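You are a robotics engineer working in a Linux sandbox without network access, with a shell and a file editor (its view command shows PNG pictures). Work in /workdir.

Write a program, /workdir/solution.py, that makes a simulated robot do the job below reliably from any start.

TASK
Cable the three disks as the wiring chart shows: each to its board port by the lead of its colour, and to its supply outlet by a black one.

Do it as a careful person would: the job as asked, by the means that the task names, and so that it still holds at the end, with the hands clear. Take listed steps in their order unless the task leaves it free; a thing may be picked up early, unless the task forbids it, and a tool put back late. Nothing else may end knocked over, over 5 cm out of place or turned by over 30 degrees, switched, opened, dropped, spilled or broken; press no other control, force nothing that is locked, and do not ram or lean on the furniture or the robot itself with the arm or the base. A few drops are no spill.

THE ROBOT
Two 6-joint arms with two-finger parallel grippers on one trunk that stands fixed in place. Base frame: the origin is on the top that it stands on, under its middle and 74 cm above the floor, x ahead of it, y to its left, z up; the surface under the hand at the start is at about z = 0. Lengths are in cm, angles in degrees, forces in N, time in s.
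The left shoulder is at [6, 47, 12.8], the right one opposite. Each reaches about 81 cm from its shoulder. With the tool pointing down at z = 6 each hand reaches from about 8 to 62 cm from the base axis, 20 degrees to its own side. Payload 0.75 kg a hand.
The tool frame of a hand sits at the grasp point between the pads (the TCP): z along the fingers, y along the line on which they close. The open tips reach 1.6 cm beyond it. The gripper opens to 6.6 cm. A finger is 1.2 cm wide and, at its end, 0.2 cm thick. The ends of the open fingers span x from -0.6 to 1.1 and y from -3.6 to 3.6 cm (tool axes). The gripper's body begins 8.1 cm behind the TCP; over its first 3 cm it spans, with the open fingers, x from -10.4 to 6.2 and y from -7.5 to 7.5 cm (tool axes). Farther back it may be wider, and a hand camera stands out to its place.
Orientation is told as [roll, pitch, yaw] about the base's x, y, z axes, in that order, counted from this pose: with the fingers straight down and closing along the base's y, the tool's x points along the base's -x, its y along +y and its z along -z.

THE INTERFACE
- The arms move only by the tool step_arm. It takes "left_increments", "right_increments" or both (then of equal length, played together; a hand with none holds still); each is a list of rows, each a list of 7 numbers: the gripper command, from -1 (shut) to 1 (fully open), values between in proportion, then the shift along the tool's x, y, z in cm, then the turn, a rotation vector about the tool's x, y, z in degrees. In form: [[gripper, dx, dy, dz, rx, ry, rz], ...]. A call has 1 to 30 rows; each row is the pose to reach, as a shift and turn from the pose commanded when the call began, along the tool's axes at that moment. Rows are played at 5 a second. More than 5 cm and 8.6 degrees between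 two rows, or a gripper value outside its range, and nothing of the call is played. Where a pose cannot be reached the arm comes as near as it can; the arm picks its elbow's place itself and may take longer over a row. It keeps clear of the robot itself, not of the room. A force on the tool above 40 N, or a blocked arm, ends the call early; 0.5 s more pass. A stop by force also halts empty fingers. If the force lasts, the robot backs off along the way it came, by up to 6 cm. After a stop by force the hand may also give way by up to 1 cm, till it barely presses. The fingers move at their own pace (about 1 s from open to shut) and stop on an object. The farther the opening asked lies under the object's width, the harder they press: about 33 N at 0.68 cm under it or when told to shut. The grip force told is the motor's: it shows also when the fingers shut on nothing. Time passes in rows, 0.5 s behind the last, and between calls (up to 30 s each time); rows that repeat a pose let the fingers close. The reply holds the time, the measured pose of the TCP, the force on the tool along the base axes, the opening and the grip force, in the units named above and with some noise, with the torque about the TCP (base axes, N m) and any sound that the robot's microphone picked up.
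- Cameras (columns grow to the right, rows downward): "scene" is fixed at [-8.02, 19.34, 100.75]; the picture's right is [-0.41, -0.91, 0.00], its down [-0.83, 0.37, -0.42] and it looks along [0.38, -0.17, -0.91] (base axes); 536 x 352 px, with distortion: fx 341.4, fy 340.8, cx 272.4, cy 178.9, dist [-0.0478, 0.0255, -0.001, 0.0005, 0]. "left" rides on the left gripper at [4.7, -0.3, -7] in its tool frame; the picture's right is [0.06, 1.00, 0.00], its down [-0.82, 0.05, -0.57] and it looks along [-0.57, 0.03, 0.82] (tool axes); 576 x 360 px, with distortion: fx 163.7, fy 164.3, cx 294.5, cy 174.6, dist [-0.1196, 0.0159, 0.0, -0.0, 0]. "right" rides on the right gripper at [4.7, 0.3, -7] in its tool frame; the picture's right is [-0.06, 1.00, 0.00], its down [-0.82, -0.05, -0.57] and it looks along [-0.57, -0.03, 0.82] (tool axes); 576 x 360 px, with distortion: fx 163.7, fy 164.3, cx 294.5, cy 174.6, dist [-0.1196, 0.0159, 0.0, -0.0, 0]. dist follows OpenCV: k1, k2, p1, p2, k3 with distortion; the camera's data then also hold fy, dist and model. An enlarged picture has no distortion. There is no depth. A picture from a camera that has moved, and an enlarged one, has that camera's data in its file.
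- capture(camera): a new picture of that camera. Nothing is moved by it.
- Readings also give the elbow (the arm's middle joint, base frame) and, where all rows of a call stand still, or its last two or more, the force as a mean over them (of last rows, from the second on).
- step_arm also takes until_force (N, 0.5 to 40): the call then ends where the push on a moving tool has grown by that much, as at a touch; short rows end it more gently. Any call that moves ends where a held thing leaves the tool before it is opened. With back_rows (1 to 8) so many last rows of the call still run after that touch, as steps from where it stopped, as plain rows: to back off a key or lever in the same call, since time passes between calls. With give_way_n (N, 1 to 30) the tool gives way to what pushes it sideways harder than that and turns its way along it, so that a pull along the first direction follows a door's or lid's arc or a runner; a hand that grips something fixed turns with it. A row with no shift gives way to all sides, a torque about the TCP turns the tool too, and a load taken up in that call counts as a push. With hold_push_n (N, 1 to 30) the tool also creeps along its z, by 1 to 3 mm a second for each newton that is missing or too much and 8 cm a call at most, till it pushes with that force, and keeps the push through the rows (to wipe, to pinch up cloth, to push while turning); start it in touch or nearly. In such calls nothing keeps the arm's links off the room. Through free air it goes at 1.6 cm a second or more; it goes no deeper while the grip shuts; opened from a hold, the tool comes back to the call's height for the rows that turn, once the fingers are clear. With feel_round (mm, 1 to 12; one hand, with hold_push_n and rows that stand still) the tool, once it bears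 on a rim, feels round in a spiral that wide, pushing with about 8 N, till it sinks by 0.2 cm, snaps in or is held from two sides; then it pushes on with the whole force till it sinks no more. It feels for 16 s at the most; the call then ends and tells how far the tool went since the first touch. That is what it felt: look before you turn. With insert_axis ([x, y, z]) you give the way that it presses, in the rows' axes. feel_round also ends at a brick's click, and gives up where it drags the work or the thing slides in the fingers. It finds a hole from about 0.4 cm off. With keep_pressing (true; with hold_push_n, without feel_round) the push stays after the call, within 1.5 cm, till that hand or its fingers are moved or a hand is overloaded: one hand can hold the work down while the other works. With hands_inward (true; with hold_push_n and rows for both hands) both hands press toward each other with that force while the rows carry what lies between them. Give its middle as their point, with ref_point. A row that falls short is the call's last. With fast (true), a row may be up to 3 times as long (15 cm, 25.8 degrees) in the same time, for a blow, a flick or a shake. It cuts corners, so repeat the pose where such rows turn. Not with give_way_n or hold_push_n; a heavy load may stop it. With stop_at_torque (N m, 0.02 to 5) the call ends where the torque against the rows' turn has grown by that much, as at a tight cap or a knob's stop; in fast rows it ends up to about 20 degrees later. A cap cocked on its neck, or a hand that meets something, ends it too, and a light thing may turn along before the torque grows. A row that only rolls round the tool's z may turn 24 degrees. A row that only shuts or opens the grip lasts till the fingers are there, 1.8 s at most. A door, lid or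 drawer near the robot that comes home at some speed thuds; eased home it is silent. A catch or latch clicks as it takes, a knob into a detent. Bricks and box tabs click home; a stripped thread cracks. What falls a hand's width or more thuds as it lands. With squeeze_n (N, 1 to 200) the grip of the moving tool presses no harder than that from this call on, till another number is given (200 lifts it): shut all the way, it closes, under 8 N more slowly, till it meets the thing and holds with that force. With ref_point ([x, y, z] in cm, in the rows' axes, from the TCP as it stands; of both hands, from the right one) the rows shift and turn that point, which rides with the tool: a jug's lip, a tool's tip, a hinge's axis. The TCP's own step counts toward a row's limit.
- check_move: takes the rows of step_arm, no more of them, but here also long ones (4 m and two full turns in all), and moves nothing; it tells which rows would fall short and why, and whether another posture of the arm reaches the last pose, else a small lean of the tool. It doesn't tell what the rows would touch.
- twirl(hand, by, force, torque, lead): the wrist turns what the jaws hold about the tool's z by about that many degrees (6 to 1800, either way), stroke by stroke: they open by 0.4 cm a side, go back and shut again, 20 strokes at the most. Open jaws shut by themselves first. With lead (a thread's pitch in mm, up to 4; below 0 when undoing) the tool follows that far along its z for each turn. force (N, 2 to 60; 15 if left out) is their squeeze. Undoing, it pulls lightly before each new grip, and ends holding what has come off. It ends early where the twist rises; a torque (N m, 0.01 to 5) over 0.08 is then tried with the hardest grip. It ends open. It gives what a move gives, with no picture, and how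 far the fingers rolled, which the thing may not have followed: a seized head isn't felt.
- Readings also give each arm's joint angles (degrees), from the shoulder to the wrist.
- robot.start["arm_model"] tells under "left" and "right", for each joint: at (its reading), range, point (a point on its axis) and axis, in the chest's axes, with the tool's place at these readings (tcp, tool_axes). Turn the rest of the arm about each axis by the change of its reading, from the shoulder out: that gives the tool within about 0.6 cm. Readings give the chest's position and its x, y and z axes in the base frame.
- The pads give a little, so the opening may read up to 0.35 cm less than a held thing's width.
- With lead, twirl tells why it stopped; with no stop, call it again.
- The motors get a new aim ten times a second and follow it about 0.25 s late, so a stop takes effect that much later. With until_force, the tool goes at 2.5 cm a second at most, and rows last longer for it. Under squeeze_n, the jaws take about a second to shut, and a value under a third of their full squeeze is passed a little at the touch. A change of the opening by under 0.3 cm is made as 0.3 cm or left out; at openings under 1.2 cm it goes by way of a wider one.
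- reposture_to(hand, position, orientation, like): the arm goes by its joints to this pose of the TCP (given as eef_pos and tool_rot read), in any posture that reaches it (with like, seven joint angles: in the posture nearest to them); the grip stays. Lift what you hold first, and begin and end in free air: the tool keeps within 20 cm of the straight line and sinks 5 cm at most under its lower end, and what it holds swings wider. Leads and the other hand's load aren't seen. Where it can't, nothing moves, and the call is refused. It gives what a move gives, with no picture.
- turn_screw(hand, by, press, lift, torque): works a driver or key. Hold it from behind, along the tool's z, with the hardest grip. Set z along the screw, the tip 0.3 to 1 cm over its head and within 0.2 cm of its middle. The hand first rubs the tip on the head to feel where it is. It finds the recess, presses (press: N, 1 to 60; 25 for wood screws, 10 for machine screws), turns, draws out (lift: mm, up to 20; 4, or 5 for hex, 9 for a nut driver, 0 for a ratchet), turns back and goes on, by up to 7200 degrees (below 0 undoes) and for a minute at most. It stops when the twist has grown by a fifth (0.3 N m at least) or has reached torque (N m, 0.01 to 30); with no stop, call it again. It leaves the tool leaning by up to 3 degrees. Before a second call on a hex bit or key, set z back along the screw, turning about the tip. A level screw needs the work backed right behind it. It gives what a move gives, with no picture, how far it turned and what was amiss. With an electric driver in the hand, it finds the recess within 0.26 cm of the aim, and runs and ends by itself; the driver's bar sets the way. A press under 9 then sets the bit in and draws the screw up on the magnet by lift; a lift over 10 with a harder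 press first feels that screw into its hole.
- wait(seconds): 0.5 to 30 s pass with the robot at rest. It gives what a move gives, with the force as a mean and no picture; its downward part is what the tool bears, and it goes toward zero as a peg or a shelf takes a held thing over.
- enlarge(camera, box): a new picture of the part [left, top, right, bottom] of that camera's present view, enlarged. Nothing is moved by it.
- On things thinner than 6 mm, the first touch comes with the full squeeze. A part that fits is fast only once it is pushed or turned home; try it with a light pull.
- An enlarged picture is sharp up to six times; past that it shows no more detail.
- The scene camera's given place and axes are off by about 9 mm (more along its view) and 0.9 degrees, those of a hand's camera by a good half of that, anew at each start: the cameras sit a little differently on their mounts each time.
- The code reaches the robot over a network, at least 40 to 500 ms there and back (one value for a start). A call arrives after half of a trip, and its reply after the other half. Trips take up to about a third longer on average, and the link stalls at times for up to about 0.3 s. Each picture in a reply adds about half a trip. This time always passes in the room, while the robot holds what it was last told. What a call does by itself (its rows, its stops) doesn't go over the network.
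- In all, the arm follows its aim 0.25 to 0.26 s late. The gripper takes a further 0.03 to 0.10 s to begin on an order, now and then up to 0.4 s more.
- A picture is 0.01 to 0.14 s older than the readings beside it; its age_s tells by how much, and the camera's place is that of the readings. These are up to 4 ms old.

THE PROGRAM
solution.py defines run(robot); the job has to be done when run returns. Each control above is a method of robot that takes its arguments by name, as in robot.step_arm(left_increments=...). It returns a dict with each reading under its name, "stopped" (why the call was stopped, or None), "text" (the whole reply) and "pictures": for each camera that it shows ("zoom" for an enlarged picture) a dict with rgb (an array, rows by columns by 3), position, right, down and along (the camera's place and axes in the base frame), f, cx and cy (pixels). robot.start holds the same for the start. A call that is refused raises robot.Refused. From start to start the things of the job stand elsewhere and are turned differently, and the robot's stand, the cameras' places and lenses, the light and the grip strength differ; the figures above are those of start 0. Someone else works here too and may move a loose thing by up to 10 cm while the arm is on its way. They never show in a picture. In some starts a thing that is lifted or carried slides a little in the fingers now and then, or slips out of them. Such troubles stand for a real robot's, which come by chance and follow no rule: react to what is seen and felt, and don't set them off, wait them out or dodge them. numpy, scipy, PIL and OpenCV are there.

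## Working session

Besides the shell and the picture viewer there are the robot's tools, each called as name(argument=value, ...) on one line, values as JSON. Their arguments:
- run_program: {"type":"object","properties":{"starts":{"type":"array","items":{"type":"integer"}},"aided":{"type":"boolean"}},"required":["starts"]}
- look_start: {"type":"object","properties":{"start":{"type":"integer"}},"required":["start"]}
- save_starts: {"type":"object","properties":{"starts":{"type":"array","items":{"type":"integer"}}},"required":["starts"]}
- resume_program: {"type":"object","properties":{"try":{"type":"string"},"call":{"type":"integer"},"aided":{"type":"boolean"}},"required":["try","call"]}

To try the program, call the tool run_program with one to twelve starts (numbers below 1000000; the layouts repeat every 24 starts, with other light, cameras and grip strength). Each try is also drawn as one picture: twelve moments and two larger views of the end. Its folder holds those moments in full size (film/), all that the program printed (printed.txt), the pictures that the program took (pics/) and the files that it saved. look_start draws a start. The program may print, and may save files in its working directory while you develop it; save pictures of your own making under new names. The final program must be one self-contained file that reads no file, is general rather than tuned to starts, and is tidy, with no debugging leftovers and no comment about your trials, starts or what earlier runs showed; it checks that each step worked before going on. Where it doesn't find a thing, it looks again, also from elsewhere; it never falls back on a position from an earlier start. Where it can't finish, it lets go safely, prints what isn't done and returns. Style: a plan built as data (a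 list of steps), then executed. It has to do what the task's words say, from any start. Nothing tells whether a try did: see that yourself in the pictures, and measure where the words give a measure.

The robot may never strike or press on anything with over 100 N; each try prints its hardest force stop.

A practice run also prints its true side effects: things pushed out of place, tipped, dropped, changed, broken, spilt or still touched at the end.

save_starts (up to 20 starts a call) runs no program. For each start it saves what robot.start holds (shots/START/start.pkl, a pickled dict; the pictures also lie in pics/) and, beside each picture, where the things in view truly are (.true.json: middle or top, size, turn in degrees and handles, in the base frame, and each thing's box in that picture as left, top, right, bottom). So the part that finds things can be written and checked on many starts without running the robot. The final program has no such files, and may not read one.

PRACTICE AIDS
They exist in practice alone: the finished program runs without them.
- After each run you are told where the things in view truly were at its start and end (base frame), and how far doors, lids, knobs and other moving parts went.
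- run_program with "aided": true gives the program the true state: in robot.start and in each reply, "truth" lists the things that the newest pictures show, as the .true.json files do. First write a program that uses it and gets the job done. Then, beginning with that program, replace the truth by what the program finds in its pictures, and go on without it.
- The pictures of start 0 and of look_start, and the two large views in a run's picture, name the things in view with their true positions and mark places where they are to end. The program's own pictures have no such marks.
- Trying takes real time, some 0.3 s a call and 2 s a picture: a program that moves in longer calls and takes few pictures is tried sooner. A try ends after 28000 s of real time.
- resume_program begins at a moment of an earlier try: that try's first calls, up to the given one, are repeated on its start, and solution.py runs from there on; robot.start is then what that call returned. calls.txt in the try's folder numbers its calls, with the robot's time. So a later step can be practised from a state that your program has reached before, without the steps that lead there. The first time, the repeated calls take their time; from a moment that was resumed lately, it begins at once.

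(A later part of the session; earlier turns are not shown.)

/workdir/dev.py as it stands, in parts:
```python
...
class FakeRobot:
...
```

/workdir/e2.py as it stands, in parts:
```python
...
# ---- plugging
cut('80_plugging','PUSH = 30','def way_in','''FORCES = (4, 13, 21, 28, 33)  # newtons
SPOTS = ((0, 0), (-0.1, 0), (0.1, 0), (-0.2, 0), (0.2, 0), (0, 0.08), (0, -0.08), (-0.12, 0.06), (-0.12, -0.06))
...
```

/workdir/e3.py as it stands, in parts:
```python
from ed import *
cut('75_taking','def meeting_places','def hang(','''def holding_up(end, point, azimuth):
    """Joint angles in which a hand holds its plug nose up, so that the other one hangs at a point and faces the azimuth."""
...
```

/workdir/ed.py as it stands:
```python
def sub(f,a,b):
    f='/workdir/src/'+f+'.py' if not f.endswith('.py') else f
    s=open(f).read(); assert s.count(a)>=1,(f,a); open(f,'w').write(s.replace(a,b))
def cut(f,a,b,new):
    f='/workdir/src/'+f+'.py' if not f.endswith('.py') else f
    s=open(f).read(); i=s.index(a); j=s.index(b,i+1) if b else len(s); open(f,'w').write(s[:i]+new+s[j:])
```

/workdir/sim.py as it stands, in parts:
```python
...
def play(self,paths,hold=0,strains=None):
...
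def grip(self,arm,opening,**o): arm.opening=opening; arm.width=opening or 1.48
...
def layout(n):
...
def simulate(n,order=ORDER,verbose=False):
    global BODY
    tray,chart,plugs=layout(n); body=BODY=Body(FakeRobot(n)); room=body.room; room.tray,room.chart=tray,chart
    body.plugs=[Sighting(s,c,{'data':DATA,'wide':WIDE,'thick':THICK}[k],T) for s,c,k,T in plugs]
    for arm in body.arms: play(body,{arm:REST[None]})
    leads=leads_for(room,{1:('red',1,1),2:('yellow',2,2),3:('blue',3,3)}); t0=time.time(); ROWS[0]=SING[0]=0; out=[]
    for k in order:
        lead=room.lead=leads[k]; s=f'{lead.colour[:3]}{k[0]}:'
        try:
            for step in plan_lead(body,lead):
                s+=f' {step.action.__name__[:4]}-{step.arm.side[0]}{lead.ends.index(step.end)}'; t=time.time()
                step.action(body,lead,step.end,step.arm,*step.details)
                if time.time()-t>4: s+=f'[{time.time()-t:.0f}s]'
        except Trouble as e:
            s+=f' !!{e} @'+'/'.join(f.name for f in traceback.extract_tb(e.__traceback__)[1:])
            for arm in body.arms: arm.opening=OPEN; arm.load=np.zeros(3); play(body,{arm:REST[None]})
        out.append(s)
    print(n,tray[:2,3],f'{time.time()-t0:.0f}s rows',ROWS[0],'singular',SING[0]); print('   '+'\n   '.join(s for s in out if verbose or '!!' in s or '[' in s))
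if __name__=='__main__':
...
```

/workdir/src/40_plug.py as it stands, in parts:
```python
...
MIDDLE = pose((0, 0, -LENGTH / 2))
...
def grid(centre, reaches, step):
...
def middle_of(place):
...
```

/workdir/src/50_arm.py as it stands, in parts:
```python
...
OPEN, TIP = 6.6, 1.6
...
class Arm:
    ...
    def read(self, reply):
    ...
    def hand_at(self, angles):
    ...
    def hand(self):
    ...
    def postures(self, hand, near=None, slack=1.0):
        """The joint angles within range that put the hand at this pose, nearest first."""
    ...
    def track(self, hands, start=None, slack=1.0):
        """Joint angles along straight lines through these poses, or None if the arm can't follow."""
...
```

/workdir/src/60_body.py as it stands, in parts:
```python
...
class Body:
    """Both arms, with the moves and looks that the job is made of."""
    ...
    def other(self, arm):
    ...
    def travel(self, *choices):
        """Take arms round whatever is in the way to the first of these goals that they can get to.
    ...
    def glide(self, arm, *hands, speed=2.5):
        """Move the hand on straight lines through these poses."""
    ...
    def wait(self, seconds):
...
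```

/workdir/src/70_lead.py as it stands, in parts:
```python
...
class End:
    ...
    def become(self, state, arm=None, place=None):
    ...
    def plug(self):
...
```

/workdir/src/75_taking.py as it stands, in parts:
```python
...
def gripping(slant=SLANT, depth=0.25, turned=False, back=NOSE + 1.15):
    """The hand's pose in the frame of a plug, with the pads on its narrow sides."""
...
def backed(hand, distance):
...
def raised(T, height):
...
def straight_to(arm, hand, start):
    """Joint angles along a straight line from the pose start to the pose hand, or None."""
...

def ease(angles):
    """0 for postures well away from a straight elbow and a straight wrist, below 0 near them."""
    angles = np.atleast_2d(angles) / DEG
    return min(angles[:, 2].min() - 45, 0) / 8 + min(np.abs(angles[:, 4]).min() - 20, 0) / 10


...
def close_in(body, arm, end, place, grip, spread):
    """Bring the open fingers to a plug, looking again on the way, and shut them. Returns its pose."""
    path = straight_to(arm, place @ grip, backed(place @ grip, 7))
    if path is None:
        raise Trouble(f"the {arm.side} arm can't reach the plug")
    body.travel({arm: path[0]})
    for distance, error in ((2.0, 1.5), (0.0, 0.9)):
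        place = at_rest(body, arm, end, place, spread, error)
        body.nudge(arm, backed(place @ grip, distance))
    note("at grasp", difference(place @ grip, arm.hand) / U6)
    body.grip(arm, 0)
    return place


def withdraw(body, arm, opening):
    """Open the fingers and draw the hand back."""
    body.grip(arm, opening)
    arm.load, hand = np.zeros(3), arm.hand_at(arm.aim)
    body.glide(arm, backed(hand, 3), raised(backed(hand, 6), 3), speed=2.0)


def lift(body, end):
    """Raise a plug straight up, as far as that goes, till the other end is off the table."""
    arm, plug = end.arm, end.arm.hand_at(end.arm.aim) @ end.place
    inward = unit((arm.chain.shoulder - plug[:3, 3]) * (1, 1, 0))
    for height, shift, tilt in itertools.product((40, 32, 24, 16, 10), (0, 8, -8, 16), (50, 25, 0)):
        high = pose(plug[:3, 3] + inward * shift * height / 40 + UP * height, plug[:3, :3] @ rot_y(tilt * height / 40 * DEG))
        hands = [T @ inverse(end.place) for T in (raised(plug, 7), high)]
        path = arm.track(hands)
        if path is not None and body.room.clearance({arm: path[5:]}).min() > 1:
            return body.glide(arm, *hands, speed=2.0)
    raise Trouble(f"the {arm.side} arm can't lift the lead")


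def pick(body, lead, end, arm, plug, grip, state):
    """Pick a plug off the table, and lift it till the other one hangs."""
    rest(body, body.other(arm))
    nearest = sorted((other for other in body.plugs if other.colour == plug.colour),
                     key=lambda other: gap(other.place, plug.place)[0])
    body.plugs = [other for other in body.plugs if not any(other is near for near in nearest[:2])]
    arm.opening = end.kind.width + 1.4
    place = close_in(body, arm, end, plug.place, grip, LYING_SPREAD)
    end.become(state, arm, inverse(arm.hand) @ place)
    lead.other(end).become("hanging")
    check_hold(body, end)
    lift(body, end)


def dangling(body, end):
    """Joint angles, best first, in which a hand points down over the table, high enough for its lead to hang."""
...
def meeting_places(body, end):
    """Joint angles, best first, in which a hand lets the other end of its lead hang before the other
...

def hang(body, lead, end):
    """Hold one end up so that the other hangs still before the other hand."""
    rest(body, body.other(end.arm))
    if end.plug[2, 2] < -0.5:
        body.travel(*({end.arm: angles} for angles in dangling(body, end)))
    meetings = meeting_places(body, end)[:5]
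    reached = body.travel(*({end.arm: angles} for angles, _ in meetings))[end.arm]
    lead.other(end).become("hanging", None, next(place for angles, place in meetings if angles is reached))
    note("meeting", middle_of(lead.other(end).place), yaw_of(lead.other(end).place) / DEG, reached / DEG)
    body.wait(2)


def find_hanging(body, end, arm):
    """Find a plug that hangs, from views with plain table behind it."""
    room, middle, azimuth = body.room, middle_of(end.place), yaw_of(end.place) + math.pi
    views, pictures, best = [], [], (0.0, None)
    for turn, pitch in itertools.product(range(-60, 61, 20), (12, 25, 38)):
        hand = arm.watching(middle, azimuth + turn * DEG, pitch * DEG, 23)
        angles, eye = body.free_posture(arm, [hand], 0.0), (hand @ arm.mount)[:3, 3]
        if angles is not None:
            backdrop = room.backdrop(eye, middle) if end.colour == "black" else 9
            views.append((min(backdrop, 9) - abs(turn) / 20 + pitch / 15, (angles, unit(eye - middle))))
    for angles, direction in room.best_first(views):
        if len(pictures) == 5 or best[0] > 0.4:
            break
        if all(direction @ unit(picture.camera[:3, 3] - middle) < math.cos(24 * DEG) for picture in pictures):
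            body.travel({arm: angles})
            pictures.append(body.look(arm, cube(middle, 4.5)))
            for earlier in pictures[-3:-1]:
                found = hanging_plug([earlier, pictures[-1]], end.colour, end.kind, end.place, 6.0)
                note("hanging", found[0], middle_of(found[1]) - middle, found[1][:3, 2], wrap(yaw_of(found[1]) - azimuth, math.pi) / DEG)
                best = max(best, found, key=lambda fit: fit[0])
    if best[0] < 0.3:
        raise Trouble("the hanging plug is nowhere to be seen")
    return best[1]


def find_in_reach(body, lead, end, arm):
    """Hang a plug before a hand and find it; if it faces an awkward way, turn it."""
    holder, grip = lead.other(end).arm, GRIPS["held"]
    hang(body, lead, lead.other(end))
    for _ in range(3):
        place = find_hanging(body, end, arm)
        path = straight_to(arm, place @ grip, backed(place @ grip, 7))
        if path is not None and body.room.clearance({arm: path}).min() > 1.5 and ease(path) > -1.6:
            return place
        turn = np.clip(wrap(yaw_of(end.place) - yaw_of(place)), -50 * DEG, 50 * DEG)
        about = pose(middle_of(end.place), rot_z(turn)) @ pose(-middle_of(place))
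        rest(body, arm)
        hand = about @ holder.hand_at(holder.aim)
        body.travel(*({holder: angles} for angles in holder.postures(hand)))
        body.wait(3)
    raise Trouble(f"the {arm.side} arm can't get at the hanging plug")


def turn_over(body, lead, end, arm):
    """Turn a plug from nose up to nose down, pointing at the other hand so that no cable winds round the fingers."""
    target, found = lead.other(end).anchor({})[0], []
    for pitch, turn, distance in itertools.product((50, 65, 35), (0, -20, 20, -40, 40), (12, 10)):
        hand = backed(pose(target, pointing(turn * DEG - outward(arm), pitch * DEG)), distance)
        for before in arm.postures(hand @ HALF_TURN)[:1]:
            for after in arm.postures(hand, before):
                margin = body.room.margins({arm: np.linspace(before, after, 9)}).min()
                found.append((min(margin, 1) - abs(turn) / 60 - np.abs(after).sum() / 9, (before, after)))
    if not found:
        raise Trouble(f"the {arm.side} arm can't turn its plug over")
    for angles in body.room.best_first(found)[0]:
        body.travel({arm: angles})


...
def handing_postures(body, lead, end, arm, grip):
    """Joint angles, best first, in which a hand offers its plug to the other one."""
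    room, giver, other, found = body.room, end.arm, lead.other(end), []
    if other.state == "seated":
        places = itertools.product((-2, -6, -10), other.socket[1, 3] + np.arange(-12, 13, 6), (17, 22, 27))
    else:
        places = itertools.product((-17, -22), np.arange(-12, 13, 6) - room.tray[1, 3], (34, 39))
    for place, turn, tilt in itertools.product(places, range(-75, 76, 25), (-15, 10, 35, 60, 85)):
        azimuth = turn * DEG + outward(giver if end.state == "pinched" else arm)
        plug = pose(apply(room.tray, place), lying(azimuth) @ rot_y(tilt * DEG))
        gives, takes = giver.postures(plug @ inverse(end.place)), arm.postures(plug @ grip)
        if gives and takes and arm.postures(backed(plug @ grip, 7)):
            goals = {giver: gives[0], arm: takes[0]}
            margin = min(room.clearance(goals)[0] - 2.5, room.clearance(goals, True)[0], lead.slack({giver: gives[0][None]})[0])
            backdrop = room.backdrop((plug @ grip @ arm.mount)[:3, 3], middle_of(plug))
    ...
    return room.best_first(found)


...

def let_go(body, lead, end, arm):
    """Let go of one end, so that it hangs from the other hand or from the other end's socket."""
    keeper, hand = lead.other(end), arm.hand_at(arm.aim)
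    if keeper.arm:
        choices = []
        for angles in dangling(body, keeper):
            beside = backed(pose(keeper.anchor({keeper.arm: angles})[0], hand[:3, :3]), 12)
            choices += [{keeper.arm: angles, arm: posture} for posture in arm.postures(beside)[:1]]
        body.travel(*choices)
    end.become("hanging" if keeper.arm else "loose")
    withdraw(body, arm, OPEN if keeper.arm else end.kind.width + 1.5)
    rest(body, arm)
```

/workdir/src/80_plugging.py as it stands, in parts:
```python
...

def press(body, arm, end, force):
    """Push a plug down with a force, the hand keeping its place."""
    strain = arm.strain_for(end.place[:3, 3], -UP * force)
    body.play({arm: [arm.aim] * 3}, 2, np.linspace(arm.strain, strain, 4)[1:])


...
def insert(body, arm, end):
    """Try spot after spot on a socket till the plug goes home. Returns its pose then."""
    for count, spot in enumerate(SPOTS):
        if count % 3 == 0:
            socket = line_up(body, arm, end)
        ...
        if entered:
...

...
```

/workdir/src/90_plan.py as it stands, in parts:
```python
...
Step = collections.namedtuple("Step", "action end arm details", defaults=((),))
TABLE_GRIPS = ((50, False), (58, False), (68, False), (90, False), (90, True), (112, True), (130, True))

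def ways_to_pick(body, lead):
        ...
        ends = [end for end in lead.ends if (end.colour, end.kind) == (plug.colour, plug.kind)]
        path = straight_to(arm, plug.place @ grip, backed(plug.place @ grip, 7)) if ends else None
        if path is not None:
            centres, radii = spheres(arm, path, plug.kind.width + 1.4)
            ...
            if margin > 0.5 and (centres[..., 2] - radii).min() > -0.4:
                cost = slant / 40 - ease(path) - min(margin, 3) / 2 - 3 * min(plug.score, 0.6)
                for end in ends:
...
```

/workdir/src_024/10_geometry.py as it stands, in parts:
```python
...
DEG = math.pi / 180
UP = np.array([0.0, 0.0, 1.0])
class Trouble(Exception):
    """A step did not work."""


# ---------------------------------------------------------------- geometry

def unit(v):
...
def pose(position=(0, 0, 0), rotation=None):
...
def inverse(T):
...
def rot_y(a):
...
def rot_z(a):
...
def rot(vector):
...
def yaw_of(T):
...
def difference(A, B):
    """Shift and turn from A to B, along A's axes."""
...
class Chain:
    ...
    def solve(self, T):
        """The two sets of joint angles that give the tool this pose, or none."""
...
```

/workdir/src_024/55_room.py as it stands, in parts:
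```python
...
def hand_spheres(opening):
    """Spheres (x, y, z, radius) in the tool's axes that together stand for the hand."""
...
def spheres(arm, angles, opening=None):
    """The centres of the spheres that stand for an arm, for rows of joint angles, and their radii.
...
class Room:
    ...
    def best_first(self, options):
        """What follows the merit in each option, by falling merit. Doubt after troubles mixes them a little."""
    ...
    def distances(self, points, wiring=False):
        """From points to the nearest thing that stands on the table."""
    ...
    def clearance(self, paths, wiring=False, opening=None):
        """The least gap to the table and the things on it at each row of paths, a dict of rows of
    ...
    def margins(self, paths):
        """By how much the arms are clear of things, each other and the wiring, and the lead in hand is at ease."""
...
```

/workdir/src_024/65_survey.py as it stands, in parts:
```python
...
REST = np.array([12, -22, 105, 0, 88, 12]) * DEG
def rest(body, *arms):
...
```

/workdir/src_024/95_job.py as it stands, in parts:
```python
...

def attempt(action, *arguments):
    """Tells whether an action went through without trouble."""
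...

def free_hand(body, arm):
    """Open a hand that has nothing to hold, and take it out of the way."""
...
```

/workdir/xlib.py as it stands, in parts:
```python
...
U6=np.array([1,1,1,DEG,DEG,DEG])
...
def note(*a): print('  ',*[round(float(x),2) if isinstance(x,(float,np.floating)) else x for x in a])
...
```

```bash
cd /workdir && export OMP_NUM_THREADS=1 && cat > e4.py <<'E'
from ed import *
sub('90_plan','TABLE_GRIPS = ((50, False), (58, False), (68, False), (90, False), (90, True), (112, True), (130, True))',
 '''# Ways to grip a plug on the table: the fingers' slant, and whether the camera is turned toward the cable.
TABLE_GRIPS = ((50, False), (58, False), (68, False), (46, False), (90, False), (90, True), (112, True), (130, True))''')
sub('90_plan','cost = slant / 40 - ease(path)','cost = abs(slant - 50) / 40 + 1.25 - ease(path)')
cut('75_taking','def withdraw(','def lift(','''def withdraw(body, arm, opening):
    """Open the fingers and draw the hand back, as far as that goes."""
    body.grip(arm, opening)
    arm.load, hand = np.zeros(3), arm.hand_at(arm.aim)
    ways = [[backed(hand, first), raised(backed(hand, last), up)] for first, last, up in ((3, 6, 3), (3, 5, 0), (1, 2, 3), (1, 2.5, 0))]
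    body.glide(arm, *next((way for way in ways if arm.track(way, slack=0.3) is not None), ways[0]), speed=2.0)


''')
cut('75_taking','def hang(','def find_hanging(','''def dangle(body, lead, end, choices):
    """Take the hand with this end to one of choices, pairs of its joint angles and of the pose that the other end gets."""
    reached = body.travel(*({end.arm: angles} for angles, _ in choices[:5]))[end.arm]
    lead.other(end).become("hanging", None, next(place for angles, place in choices if angles is reached))
    note("meeting", middle_of(lead.other(end).place), yaw_of(lead.other(end).place) / DEG, reached / DEG)
    body.wait(2)


def hang(body, lead, end):
    """Hold one end up so that the other hangs still before the other hand."""
    rest(body, body.other(end.arm))
    if end.plug[2, 2] < -0.5:
        body.travel(*({end.arm: angles} for angles in dangling(body, end)))
    dangle(body, lead, end, meeting_places(body, end))


''')
sub('75_taking','itertools.product(range(-60, 61, 20), (12, 25, 38))','itertools.product(range(-80, 81, 20), (0, 12, 25, 38, 50))')
sub('75_taking','- abs(turn) / 20 + pitch / 15,','- abs(turn) / 20 - abs(pitch - 36) / 15,')
cut('75_taking','def find_in_reach(','def turn_over(','''def access(body, arm, place):
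    """How well a hand gets at a plug that hangs: above 0 where it does."""
    path = straight_to(arm, place @ GRIPS["held"], backed(place @ GRIPS["held"], 7))
    return -9 if path is None else min(body.room.clearance({arm: path}).min() - 1.5, ease(path) + 1.6)


def find_in_reach(body, lead, end, arm):
    """Hang a plug before a hand and find it; if it faces an awkward way, turn it."""
    upper = lead.other(end)
    hang(body, lead, upper)
    for _ in range(3):
        place, found = find_hanging(body, end, arm), []
        if access(body, arm, place) > 0:
            return place
        rest(body, arm)
        for turn, point in itertools.product(range(-75, 76, 15), grid(middle_of(end.place) + UP, (0, 5, 3), 5)):
            about = pose(point, rot_z(turn * DEG)) @ pose(-middle_of(place))
            for angles in upper.arm.postures(about @ upper.arm.hand_at(upper.arm.aim))[:1]:
                merit = 3 * access(body, arm, about @ place) + ease(angles) - np.abs(angles - upper.arm.aim).sum() / 3
                found.append((merit, (angles, about @ place)))
        dangle(body, lead, upper, body.room.best_first(found))
    raise Trouble(f"the {arm.side} arm can't get at the hanging plug")


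''')
sub('75_taking','if gives and takes and arm.postures(backed(plug @ grip, 7)):',
 'if gives and takes and arm.postures(backed(plug @ grip, 7)) and giver.postures(backed(giver.hand_at(gives[0]), 4)):')
cut('75_taking','def let_go(',None,'''def let_go(body, lead, end, arm):
    """Let go of one end, so that it hangs from the other hand or from the other end's socket."""
    keeper, room, found = lead.other(end), body.room, []
    if keeper.arm:
        for (angles, place), height in itertools.product(meeting_places(body, keeper)[:12], (6, 10, 14)):
            for posture in arm.postures(raised(place, height) @ GRIPS["held"])[:1]:
                margin = room.margins({keeper.arm: angles[None], arm: posture[None]}).min()
                found.append((min(margin, 1) - height / 10 + ease(posture) + ease(angles), {keeper.arm: angles, arm: posture}))
        body.travel(*room.best_first(found)[:4])
    end.become("hanging" if keeper.arm else "loose")
    withdraw(body, arm, OPEN if keeper.arm else end.kind.width + 1.5)
    rest(body, arm)


''')
sub('80_plugging','''        press(body, arm, end, force)
        note("push", force, difference(socket, end.plug) / U6, arm.force)
        before, out = out, -difference(socket, end.plug)[2]
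        if before - out < 0.04 and (out > RIM - 0.15 or force > 25):''','''        stopped = not attempt(press, body, arm, end, force)
        note("push", force, difference(socket, end.plug) / U6, arm.force)
        before, out = out, -difference(socket, end.plug)[2]
        if stopped or (before - out < 0.04 and (out > RIM - 0.15 or force > 25)):''')
sub('80_plugging','''    for count, spot in enumerate(SPOTS):
        if count % 3 == 0:''','''    entered = False
    for count, spot in enumerate(SPOTS):
        if count % 3 == 0 or entered:''')
s=open('src/95_job.py').read(); i=s.index('def attempt('); j=s.index('def free_hand('); att=s[i:j]
open('src/95_job.py','w').write(s[:i]+s[j:])
sub('10_geometry','''    """A step did not work."""


''','''    """A step did not work."""


'''+att)
sub('sim.py',"lead=room.lead=leads[k]; s=","body.plugs=list(PL); lead=room.lead=leads[k]; s=")
sub('sim.py',"    for arm in body.arms: play(body,{arm:REST[None]})\n    leads","    PL=list(body.plugs)\n    for arm in body.arms: play(body,{arm:REST[None]})\n    leads")
sub('sim.py',"        out.append(s)\n","        out.append(s); PL=list(body.plugs) if sum(p.colour=='black' for p in body.plugs)>=2 or k[1]=='data' else PL\n")
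E
python3 e4.py && (timeout 570 python3 sim.py "(5,8,9,10,11)" v > /tmp/a.txt 2>&1 & timeout 570 python3 sim.py "(12,14,16,21)" v > /tmp/b.txt 2>&1; wait; cat /tmp/a.txt /tmp/b.txt)
```

```text
5 [23.01 -6.41] 30s rows 2574 singular 57
   yel2: pick-l0 take-r1 plug-l0 plug-r1
   bla2: pick-r1 hand-l1 take-r0 plug-r0 hand-r1 plug-r1
   blu3: pick-l1 take-r0 plug-r0 plug-l1
   bla1: pick-l0 take-r1 let_-l0[4s] take-l0 plug-l0 plug-r1
   red1: pick-l0 take-r1 plug-l0 plug-r1
   bla3: pick-r0 hand-l0 !!the right arm can't reach @hand_over/withdraw/glide
8 [27.61 -5.89] 28s rows 2706 singular 29
   yel2: pick-l0 take-r1 plug-l0 plug-r1
   bla2: pick-r1 hand-l1 take-r0 plug-r0 hand-r1 plug-r1
   blu3: pick-l1 take-r0 plug-r0 plug-l1
   bla1: pick-r1 take-l0 plug-l0 plug-r1
   red1: pick-l0 take-r1 plug-l0 plug-r1
   bla3: pick-r1 hand-l1 take-r0 plug-r0 hand-r1 plug-r1
9 [29.4 -0.8] 27s rows 2664 singular 87
   yel2: pick-l0 take-r1 plug-l0 plug-r1
   bla2: pick-r1 take-l0 plug-l0 plug-r1
   blu3: pick-l1 take-r0 plug-r0 plug-l1
   bla1: pick-r1 take-l0 plug-l0 plug-r1
   red1: pick-l0 take-r1[5s] plug-l0 plug-r1
   bla3: pick-r1 hand-l1 take-r0 plug-r0 hand-r1 plug-r1
10 [32.59 -4.7 ] 16s rows 2415 singular 86
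   yel2: pick-l0 take-r1 plug-l0 plug-r1
   bla2: pick-r1 hand-l1 take-r0 plug-r0 hand-r1 plug-r1
   blu3: !!there is no way to fit it @plan_lead
   bla1: pick-r0 take-l1 plug-r0 plug-l1
   red1: pick-l0 take-r1 plug-l0 plug-r1
   bla3: pick-r0 hand-l0 take-r1 plug-r1 hand-r0 plug-r0
11 [28.49 -0.32] 31s rows 2705 singular 110
   yel2: pick-l0 take-r1 plug-l0 plug-r1
   bla2: pick-r1 take-l0 plug-l0[6s] plug-r1
   blu3: pick-l1 take-r0 plug-r0 plug-l1
   bla1: pick-r1 take-l0 plug-l0 plug-r1
   red1: pick-l1 hand-r1 take-l0 plug-l0 hand-l1 plug-l1
   bla3: pick-r1 hand-l1 take-r0 plug-r0 hand-r1 plug-r1
12 [33.52 -6.96] 24s rows 2431 singular 33
   yel2: pick-l1 take-r0 plug-r0 plug-l1
   bla2: pick-r1 hand-l1 take-r0 plug-r0 hand-r1 plug-r1
   blu3: pick-l1 take-r0 plug-r0 plug-l1
   bla1: pick-r1 take-l0 plug-l0 plug-r1
   red1: pick-l0 take-r1 plug-l0 plug-r1
   bla3: pick-r1 hand-l1 take-r0 plug-r0 hand-r1 plug-r1
14 [28.43  0.17] 6s rows 1201 singular 22
   yel2: pick-l0 take-r1 !!the right arm can't get at the hanging plug @take/find_in_reach
   bla2: pick-r1 take-l0 plug-l0 plug-r1
   blu3: pick-l1 take-r0 plug-r0 plug-l1
   bla1: pick-r1 !!the right arm can't lift the lead @pick/lift
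   red1: pick-l1 !!the left arm can't lift the lead @pick/lift
   bla3: pick-r1 !!the right arm can't lift the lead @pick/lift
16 [ 28.24 -26.62] 29s rows 3763 singular 95
   yel2: pick-l0 take-r1 let_-l0 hand-l1 take-r0 plug-r0 hand-r1 plug-r1
   bla2: pick-r1 hand-l1 take-r0 plug-r0 hand-r1 plug-r1
   blu3: pick-l0 take-r1 let_-l0 hand-l1 take-r0 plug-r0 hand-r1 plug-r1
   bla1: pick-r1 hand-l1 take-r0 plug-r0 hand-r1 plug-r1
   red1: pick-r1 hand-l1 take-r0 plug-r0 hand-r1 plug-r1
   bla3: pick-r1 hand-l1 take-r0 plug-r0 hand-r1 plug-r1
21 [26.35 -6.33] 24s rows 2545 singular 38
   yel2: pick-l0 take-r1 plug-l0 plug-r1
   bla2: pick-r1 hand-l1 take-r0 plug-r0 hand-r1 plug-r1
   blu3: pick-l1 take-r0 plug-r0 plug-l1
   bla1: pick-r1 take-l0 plug-l0 plug-r1
   red1: pick-l0 take-r1 plug-l0 plug-r1
   bla3: pick-r1 hand-l1 take-r0 plug-r0 hand-r1 plug-r1
```

```bash
cd /workdir && export OMP_NUM_THREADS=1 && cat > t13.py <<'E'
import sys; n=int(sys.argv[1]); col=sys.argv[2]; sys.argv=['x']
from sim import *
tray,chart,plugs=layout(n); body=Body(FakeRobot(n)); room=body.room; room.tray,room.chart=tray,chart
print(tray[:3,3],chart[:3,3],yaw_of(chart)/DEG)
for s,c,k,T in plugs:
 if c!=col: continue
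 print(c,k,middle_of(T),round(math.atan2(T[1,2],T[0,2])/DEG))
 for arm in body.arms:
  for slant,turned in TABLE_GRIPS+((40,True),):
    grip = gripping(slant * DEG, 0.4 - 0.07 - 0.52 * abs(math.cos(slant * DEG)), turned)
    qs=arm.chain.solve(T@grip@inverse(arm.bend))
    path=straight_to(arm, T @ grip, backed(T @ grip, 7))
    if qs: print('  ',arm.side,slant,turned,[(q/DEG).round() for q in qs],end=' ')
    if path is not None:
        centres, radii = spheres(arm, path, 3.0); print((room.distances(centres, True) - radii).min().round(1),(centres[..., 2] - radii).min().round(1),[arm.track([raised(T@grip,h)],path[-1]) is not None for h in (4,7,12)],end='')
    if qs: print()
E
python3 t13.py 10 blue; python3 t13.py 14 red; python3 t12.py "(14,)"
```

```text
[32.59 -4.7   0.03] [ 51.91 -15.55   0.04] -4.79056082632828
blue data [49.4 10.   0.4] -139
   left 58 False [array([ 29.,  68.,  22.,  30., 100.,  73.]), array([  29.,   68.,   22., -150., -100., -107.])] 
   left 68 False [array([32., 60., 34., 21., 92., 73.]), array([  32.,   60.,   34., -159.,  -92., -107.])] 
   left 90 False [array([40., 53., 46., -0., 81., 81.]), array([ 40.,  53.,  46., 180., -81., -99.])] -0.1 0.1 [True, True, False]
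   left 90 True [array([ 40.,  52.,  47.,  -0.,  81., -99.]), array([ 40.,  52.,  47., 180., -81.,  81.])] -0.5 0.1 [True, True, False]
   left 112 True [array([ 48.,  51.,  51., -23.,  78., -85.]), array([ 48.,  51.,  51., 157., -78.,  95.])] -1.8 0.1 [True, True, True]
   left 130 True [array([ 54.,  55.,  52., -40.,  81., -75.]), array([ 54.,  55.,  52., 140., -81., 105.])] -4.4 0.1 [True, True, True]
   right 130 True [array([  55.,   59.,   42.,  -14.,   40., -158.]), array([ 55.,  59.,  42., 166., -40.,  22.])] -4.4 0.1 [True, True, False]
blue data [53.9 11.5  0.4] -143
   left 90 False [array([36., 67., 18., -0., 95., 73.]), array([  36.,   67.,   18.,  180.,  -95., -107.])] 
   left 90 True [array([  36.,   65.,   22.,   -0.,   93., -106.]), array([ 36.,  65.,  22., 180., -93.,  74.])] 
   left 112 True [array([ 44.,  56.,  42., -22.,  79., -95.]), array([ 44.,  56.,  42., 158., -79.,  85.])] -1.9 0.1 [True, True, False]
   left 130 True [array([ 50.,  56.,  48., -41.,  77., -83.]), array([ 50.,  56.,  48., 139., -77.,  97.])] -2.1 0.1 [True, True, True]
[28.43  0.17 -0.  ] [46.32  5.66 -0.12] -5.003494910708941
red data [ 5.1 16.   0.4] -82
   left 50 False [array([ 100.,   -6.,  158., -132.,   15.,  -33.]), array([100.,  -6., 158.,  48., -15., 147.])] 
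   left 58 False [array([ 98.,  -7., 153., -67.,   9., -99.]), array([ 98.,  -7., 153., 113.,  -9.,  81.])] 
   left 68 False [array([  95.,   -6.,  146.,  -15.,   19., -153.]), array([ 95.,  -6., 146., 165., -19.,  27.])] 7.8 0.1 [True, True, True]
   left 46 False [array([ 101.,   -5.,  161., -143.,   22.,  -21.]), array([101.,  -5., 161.,  37., -22., 159.])] 2.5 0.1 [False, False, False]
   left 90 False [array([  92.,    5.,  128.,    0.,   47., -170.]), array([  92.,    5.,  128., -180.,  -47.,   10.])] 8.1 0.1 [True, True, True]
   left 90 True [array([ 92.,   5., 127.,   0.,  47.,  10.]), array([  92.,    5.,  127., -180.,  -47., -170.])] 5.7 0.1 [True, True, True]
   left 112 True [array([ 90.,  19., 110.,   3.,  73.,   6.]), array([  90.,   19.,  110., -177.,  -73., -174.])] 3.1 0.1 [True, True, True]
   left 130 True [array([89., 32., 96.,  4., 92.,  5.]), array([  89.,   32.,   96., -176.,  -92., -175.])] 0.1 0.1 [True, True, True]
   left 40 True [array([ 103.,   -2.,  163., -150.,   33.,  168.]), array([103.,  -2., 163.,  30., -33., -12.])] 6.6 0.1 [True, True, True]
   right 112 True [array([ 90.,  48.,  58.,   4.,  52., 170.]), array([  90.,   48.,   58., -176.,  -52.,  -10.])] 3.1 0.1 [True, True, False]
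   right 130 True [array([ 89.,  39.,  82.,  17.,  20., 157.]), array([  89.,   39.,   82., -163.,  -20.,  -23.])] 0.1 0.1 [True, True, True]
red data [ 9.9 16.7  0.4] -82
   left 50 False [array([  83.,   -8.,  160., -176.,   12.,   -3.]), array([ 83.,  -8., 160.,   4., -12., 177.])] 
   left 58 False [array([  83.,   -9.,  154.,  -14.,    2., -166.]), array([ 83.,  -9., 154., 166.,  -2.,  14.])] 
   left 68 False [array([  83.,   -7.,  147.,   -1.,   18., -178.]), array([ 83.,  -7., 147., 179., -18.,   2.])] 
   left 46 False [array([  83.,   -6.,  162., -177.,   20.,   -2.]), array([ 83.,  -6., 162.,   3., -20., 178.])] 
   left 90 False [array([  83.,    4.,  129.,    0.,   47., -179.]), array([  83.,    4.,  129., -180.,  -47.,    1.])] 
   left 90 True [array([ 83.,   5., 128.,   0.,  47.,   1.]), array([  83.,    5.,  128., -180.,  -47., -179.])] 4.0 0.1 [True, True, True]
   left 112 True [array([ 83.,  19., 111.,   0.,  73.,   0.]), array([  83.,   19.,  111., -180.,  -73., -180.])] 3.6 0.1 [True, True, True]
   left 130 True [array([82., 31., 97.,  0., 92.,  0.]), array([  82.,   31.,   97., -180.,  -92., -180.])] 2.7 0.1 [True, True, True]
   left 40 True [array([  83.,   -3.,  165., -178.,   32.,  179.]), array([ 83.,  -3., 165.,   2., -32.,  -1.])] 
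   right 112 True [array([ 85.,  50.,  54.,   6.,  55., 164.]), array([  85.,   50.,   54., -174.,  -55.,  -16.])] 3.6 0.1 [True, True, True]
   right 130 True [array([ 83.,  41.,  78.,  24.,  24., 147.]), array([  83.,   41.,   78., -156.,  -24.,  -33.])] 2.7 0.1 [True, True, True]
  meetings 101 held left 50 [ 72.   4.  93. 115.  42.  66.] [11. -6. 11.] -110 [-0.17 -0.47  0.87]
  meetings 101 held right 50 [ 92. -26. 112.  72. -22. 106.] [11. -8. 17.] 70 [0.17 0.47 0.87]
  meetings 101 held left 50 [ 72.   4.  93. 115.  42.  66.] [11. -6. 11.] -110 [-0.17 -0.47  0.87]
14 [28.43  0.17] 6s rows 1196 singular 14
   yel2: pick-l0 take-r1 plug-l0 plug-r1
   bla2: pick-r1 take-l0 plug-l0 plug-r1
   blu3: pick-l1 take-r0 plug-r0 plug-l1
   bla1: pick-r1 !!the right arm can't lift the lead @pick/lift
   red1: pick-l1 !!the left arm can't lift the lead @pick/lift
   bla3: pick-r1 !!the right arm can't lift the lead @pick/lift
```

```bash
cd /workdir && export OMP_NUM_THREADS=1 && cat > e5.py <<'E'
from ed import *
sub('90_plan','(46, False), (90, False), (90, True), (112, True)','(46, False), (78, False), (90, False), (90, True), (112, True)')
sub('75_taking','def ease(angles):','''def approach(arm, hand):
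    """Joint angles along which the fingers come straight on to a pose, from as far back as they can; or None."""
    paths = (straight_to(arm, hand, backed(hand, distance)) for distance in (7, 4.5))
    return next((path for path in paths if path is not None), None)


def ease(angles):''')
sub('75_taking','path = straight_to(arm, place @ grip, backed(place @ grip, 7))','path = approach(arm, place @ grip)')
sub('75_taking','path = straight_to(arm, place @ GRIPS["held"], backed(place @ GRIPS["held"], 7))','path = approach(arm, place @ GRIPS["held"])')
sub('90_plan','''path = straight_to(arm, plug.place @ grip, backed(plug.place @ grip, 7)) if ends else None
        if path is not None:''','''path = approach(arm, plug.place @ grip) if ends else None
        if path is not None and arm.track([raised(plug.place @ grip, 5)], path[-1]) is not None:''')
cut('75_taking','def lift(','def pick(','''def lift(body, end):
    """Raise a plug straight up, as far as that goes, till the other end is off the table."""
    arm, plug = end.arm, end.arm.hand_at(end.arm.aim) @ end.place
    inward = unit((arm.chain.shoulder - plug[:3, 3]) * (1, 1, 0))
    for height, shift, tilt in itertools.product((40, 32, 24, 16, 10, 5), (0, 8, -8, 16), (50, 25, 0)):
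        high = pose(plug[:3, 3] + inward * shift * height / 40 + UP * height, plug[:3, :3] @ rot_y(tilt * height / 40 * DEG))
        hands = [T @ inverse(end.place) for T in (raised(plug, 4), high)]
        path = arm.track(hands, slack=0.5)
        if path is not None:
            clear = body.room.clearance({arm: path})
            if (clear[3:] > min(clear[3] - 0.3, 1.5)).all():
                return body.glide(arm, *hands, speed=2.0)
    raise Trouble(f"the {arm.side} arm can't lift the lead")


''')
sub('75_taking','''        if gives and takes and arm.postures(backed(plug @ grip, 7)) and giver.postures(backed(giver.hand_at(gives[0]), 4)):
''','''        if gives and takes and all(each.track([backed(each.hand_at(angles), 5)], angles) is not None
                                   for each, angles in ((giver, gives[0]), (arm, takes[0]))):
''')
E
python3 e5.py && (timeout 570 python3 sim.py "(5,10,14)" v > /tmp/a.txt 2>&1 & timeout 570 python3 sim.py "(12,16,21)" v > /tmp/b.txt 2>&1; wait; cat /tmp/a.txt /tmp/b.txt)
```

```text
5 [23.01 -6.41] 43s rows 3113 singular 75
   yel2: pick-l0 take-r1 plug-l0 plug-r1
   bla2: pick-r1 hand-l1 take-r0 plug-r0 hand-r1 plug-r1
   blu3: pick-l1 take-r0 plug-r0 plug-l1
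   bla1: pick-l0 take-r1 let_-l0[4s] take-l0 plug-l0 plug-r1
   red1: pick-l0 take-r1[4s] plug-l0 plug-r1
   bla3: pick-r0 hand-l0 take-r1 plug-r1[4s] hand-r0 plug-r0
10 [32.59 -4.7 ] 32s rows 2535 singular 93
   yel2: pick-l0 take-r1 plug-l0 plug-r1
   bla2: pick-r1 hand-l1 take-r0 plug-r0 hand-r1 plug-r1
   blu3: !!there is no way to fit it @plan_lead
   bla1: pick-r0 take-l1 plug-r0 plug-l1
   red1: pick-l0 take-r1 plug-l0 plug-r1
   bla3: pick-r0 hand-l0 take-r1 plug-r1 hand-r0 plug-r0
14 [28.43  0.17] 34s rows 2666 singular 56
   yel2: pick-l0 take-r1 plug-l0 plug-r1
   bla2: pick-r1 take-l0 plug-l0 plug-r1
   blu3: pick-l1 take-r0 plug-r0 plug-l1
   bla1: pick-r1 take-l0 let_-r1 take-r1[4s] plug-l0 plug-r1
   red1: pick-l0 hand-r0 take-l1 plug-l1 hand-l0 plug-l0
   bla3: pick-r0 hand-l0 take-r1 plug-r1 hand-r0 plug-r0
12 [33.52 -6.96] 19s rows 2372 singular 30
   yel2: pick-l1 take-r0 plug-r0 plug-l1
   bla2: pick-r1 hand-l1 take-r0 plug-r0 hand-r1 plug-r1
   blu3: pick-l1 take-r0 plug-r0 plug-l1
   bla1: pick-r1 take-l0 plug-l0 plug-r1
   red1: pick-l0 take-r1 plug-l0 plug-r1
   bla3: pick-r1 hand-l1 take-r0 plug-r0 hand-r1 plug-r1
16 [ 28.24 -26.62] 45s rows 3623 singular 106
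   yel2: pick-l0 take-r1 let_-l0 hand-l1 take-r0 plug-r0 hand-r1 plug-r1
   bla2: pick-r1 hand-l1 take-r0 plug-r0 hand-r1 plug-r1
   blu3: pick-l0 take-r1 let_-l0[5s] hand-l1 take-r0 plug-r0 hand-r1 plug-r1
   bla1: pick-r1 hand-l1 take-r0 plug-r0 hand-r1 plug-r1
   red1: pick-r1 hand-l1 take-r0 plug-r0 hand-r1 plug-r1
   bla3: pick-r1 hand-l1 take-r0 plug-r0 hand-r1 plug-r1
21 [26.35 -6.33] 43s rows 2566 singular 70
   yel2: pick-l0 take-r1 plug-l0 plug-r1
   bla2: pick-r1 hand-l1 take-r0 plug-r0 hand-r1[4s] plug-r1
   blu3: pick-l1 take-r0 plug-r0 plug-l1
   bla1: pick-r1 take-l0[6s] plug-l0 plug-r1
   red1: pick-l0 take-r1 plug-l0 plug-r1
   bla3: pick-r1 hand-l1 take-r0 plug-r0 hand-r1 plug-r1
```

```bash
cd /workdir && export OMP_NUM_THREADS=1 && sed -i 's/path=straight_to(arm, T @ grip, backed(T @ grip, 7))/path=approach(arm,T@grip)/' t13.py && python3 t13.py 10 blue; cat src/45_chart.py | head -20
```

```text
[32.59 -4.7   0.03] [ 51.91 -15.55   0.04] -4.79056082632828
blue data [49.4 10.   0.4] -139
   left 58 False [array([ 29.,  68.,  22.,  30., 100.,  73.]), array([  29.,   68.,   22., -150., -100., -107.])] 
   left 68 False [array([32., 60., 34., 21., 92., 73.]), array([  32.,   60.,   34., -159.,  -92., -107.])] 
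   left 78 False [array([35., 56., 40., 12., 87., 75.]), array([  35.,   56.,   40., -168.,  -87., -105.])] -0.3 0.1 [True, True, False]
   left 90 False [array([40., 53., 46., -0., 81., 81.]), array([ 40.,  53.,  46., 180., -81., -99.])] -0.1 0.1 [True, True, False]
   left 90 True [array([ 40.,  52.,  47.,  -0.,  81., -99.]), array([ 40.,  52.,  47., 180., -81.,  81.])] -0.5 0.1 [True, True, False]
   left 112 True [array([ 48.,  51.,  51., -23.,  78., -85.]), array([ 48.,  51.,  51., 157., -78.,  95.])] -1.8 0.1 [True, True, True]
   left 130 True [array([ 54.,  55.,  52., -40.,  81., -75.]), array([ 54.,  55.,  52., 140., -81., 105.])] -4.4 0.1 [True, True, True]
   right 130 True [array([  55.,   59.,   42.,  -14.,   40., -158.]), array([ 55.,  59.,  42., 166., -40.,  22.])] -4.4 0.1 [True, True, False]
blue data [53.9 11.5  0.4] -143
   left 90 False [array([36., 67., 18., -0., 95., 73.]), array([  36.,   67.,   18.,  180.,  -95., -107.])] 
   left 90 True [array([  36.,   65.,   22.,   -0.,   93., -106.]), array([ 36.,  65.,  22., 180., -93.,  74.])] 
   left 112 True [array([ 44.,  56.,  42., -22.,  79., -95.]), array([ 44.,  56.,  42., 158., -79.,  85.])] -1.9 0.1 [True, True, False]
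   left 130 True [array([ 50.,  56.,  48., -41.,  77., -83.]), array([ 50.,  56.,  48., 139., -77.,  97.])] -2.1 0.1 [True, True, True]
# ---------------------------------------------------------------- the wiring chart

# The chart's frame lies on the table under the middle of the card's lower edge, with x to the back.
# On the card, x runs to the right from there and y downward.
CARD = pose((0, 0, 6.95), pointing(0, 60 * DEG) @ rot_z(-90 * DEG))
STAND = (0, 17, -21.3, 21.3, 0, 7)
SHEET = (-21.2, 21.2, -30.4, 0, 0, 3)
GREEN_FIELD = (-20.0, -1.3, -9.2, -1.25)
FIELDS = [GREEN_FIELD, (1.3, 20.0, -9.2, -1.25)] + [(x - 4.65, x + 4.65, -25.9, -20.2) for x in (-12.7, 0, 12.7)]
DATA_LINES, POWER_LINES = (-14.85, -2.15, 10.55), (-10.6, 2.1, 14.8)
PORT_LINES, OUTLET_LINES = (-17.45, -12.8, -8.1), (5.5, 11.5, 17.5)
LINES_FROM, LINES_TO = -19.3, -9.5
INKS = {"paper": (1, 1, 1), "black": (0.25, 0.25, 0.25), "red": (0.9, 0.35, 0.3),
        "yellow": (1, 0.88, 0.35), "blue": (0.35, 0.55, 0.9)}


def chart_shape():
    shape = Shape()
    for field in FIELDS:
        corners = apply(CARD, level_rectangle(*field, 0))
```

View /workdir/shots/10/pics/000_scene.png

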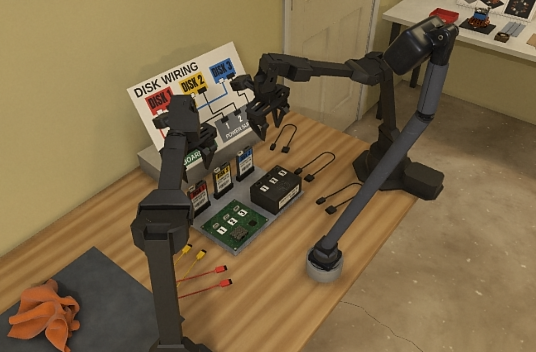

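```bash
cd /workdir && export OMP_NUM_THREADS=1 && cat > t14.py <<'E'
import sys; sys.argv=['x']
from sim import *
tray,chart,plugs=layout(10); body=Body(FakeRobot(10)); room=body.room; room.tray,room.chart=tray,chart; arm=body.left
for s,c,k,T in plugs:
 if c!='blue': continue
 for slant,turned in ((72,False),(78,False),(90,False),(90,True),(100,True),(112,True),(80,True)):
  for yaw in (0,-12,12,-20,20):
    grip = MIDDLE@pose(rotation=rot(np.array([yaw*DEG,0,0])))@inverse(MIDDLE)@gripping(slant * DEG, 0.4 - 0.07 - 0.52 * abs(math.cos(slant * DEG)), turned)
    path=approach(arm,T@grip)
    if path is None: continue
    centres, radii = spheres(arm, path, 3.0); d=room.distances(centres, True) - radii; r,k=np.unravel_index(d.argmin(),d.shape)
    print(middle_of(T)[:2],slant,turned,yaw,d.min().round(2),r,len(path),hand_spheres(3.0)[k] if k<len(hand_spheres(3.0)) else k,centres[r,k])
E
python3 t14.py
```

```text
[49.4 10. ] 72 False 12 0.92 5 6 [ 2.4 -6.9 -9.3  0.8] [55.84  7.09 11.34]
[49.4 10. ] 72 False 20 1.85 5 6 [ 2.4 -6.9 -9.3  0.8] [56.19  8.02 11.34]
[49.4 10. ] 78 False 0 -0.3 4 5 [ 1.6 -6.9 -7.9  0.8] [54.59  5.37  9.8 ]
[49.4 10. ] 78 False 12 0.29 5 6 [ 2.4 -6.9 -9.3  0.8] [55.14  6.16 11.34]
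[49.4 10. ] 78 False 20 0.85 5 6 [ 2.4 -6.9 -9.3  0.8] [55.62  6.99 11.34]
[49.4 10. ] 90 False 0 -0.07 5 6 [-1.6 -6.9 -7.9  0.8] [55.48  6.15  9.57]
[49.4 10. ] 90 False -12 -0.41 5 6 [-1.6 -6.9 -7.9  0.8] [54.55  4.97  9.57]
[49.4 10. ] 90 False 12 -0.13 5 6 [ 1.6 -6.9 -7.9  0.8] [54.23  4.94  9.57]
[49.4 10. ] 90 False -20 0.19 5 6 [-1.6 -6.9 -7.9  0.8] [53.8   4.31  9.57]
[49.4 10. ] 90 False 20 -0.56 5 6 [ 1.6 -6.9 -7.9  0.8] [54.89  5.66  9.57]
[49.4 10. ] 90 True 0 -0.46 5 6 [-10.9   1.1 -11.    1.1] [42.26  2.29 12.67]
[49.4 10. ] 90 True -12 -0.46 5 6 [-10.9   1.1 -11.    1.1] [40.81  3.95 12.67]
[49.4 10. ] 90 True 12 -0.46 5 6 [-10.9  -1.1 -11.    1.1] [42.25  2.3  12.67]
[49.4 10. ] 90 True -20 -0.1 5 6 [-10.9   1.1 -11.    1.1] [40.05  5.2  12.67]
[49.4 10. ] 90 True 20 -0.56 5 6 [-1.6  6.9 -7.9  0.8] [54.89  5.66  9.57]
[49.4 10. ] 100 True 0 -1.07 5 6 [-10.9   1.1 -11.    1.1] [40.73  0.96 10.68]
[49.4 10. ] 100 True -12 -1.03 5 6 [ -7.8   1.1 -12.2   1.4] [41.53  4.35 12.4 ]
[49.4 10. ] 100 True 12 -1.38 5 6 [-10.9  -1.1 -11.    1.1] [41.04  0.68 10.68]
[49.4 10. ] 100 True -20 -1.03 5 6 [ -7.8   1.1 -12.2   1.4] [40.82  5.5  12.4 ]
[49.4 10. ] 100 True 20 -1.03 3 4 [-10.9  -1.1 -11.    1.1] [42.42 -0.4  10.68]
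[49.4 10. ] 112 True 0 -1.76 5 6 [ -7.8   1.1 -12.2   1.4] [41.13  1.31 10.14]
[49.4 10. ] 112 True -12 -1.28 5 6 [  0.  -1. -13.   4.] [44.53  8.43 13.8 ]
[49.4 10. ] 112 True 12 -1.99 4 5 [ -7.8  -1.1 -12.2   1.4] [41.35  1.09 10.14]
[49.4 10. ] 112 True -20 -1.41 5 6 [  0.  -1. -13.   4.] [44.36  9.12 13.8 ]
[49.4 10. ] 80 True 0 -0.1 5 6 [-1.6  6.9 -7.9  0.8] [54.34  5.15  9.79]
[49.4 10. ] 80 True 12 0.04 5 6 [-1.6  6.9 -7.9  0.8] [55.24  6.28  9.79]
[49.4 10. ] 80 True 20 0.56 5 6 [-2.4  6.9 -9.3  0.8] [55.43  6.65 11.31]
[53.9 11.5] 100 True 0 -1.76 4 5 [-1.6  6.9 -7.9  0.8] [55.87  4.33  9.24]
[53.9 11.5] 100 True -12 -1.4 5 6 [-10.9  -1.1 -11.    1.1] [42.15  7.18 10.68]
[53.9 11.5] 100 True -20 -1.73 5 6 [-10.9  -1.1 -11.    1.1] [41.66  8.85 10.68]
[53.9 11.5] 112 True 0 -1.95 5 6 [-10.4  -1.1 -13.4   1.3] [41.44  3.41 10.28]
[53.9 11.5] 112 True -12 -1.7 4 6 [ -7.8  -1.1 -12.2   1.4] [42.15  7.18 11.44]
[53.9 11.5] 112 True -20 -1.99 4 6 [ -7.8  -1.1 -12.2   1.4] [41.66  8.85 11.44]
```

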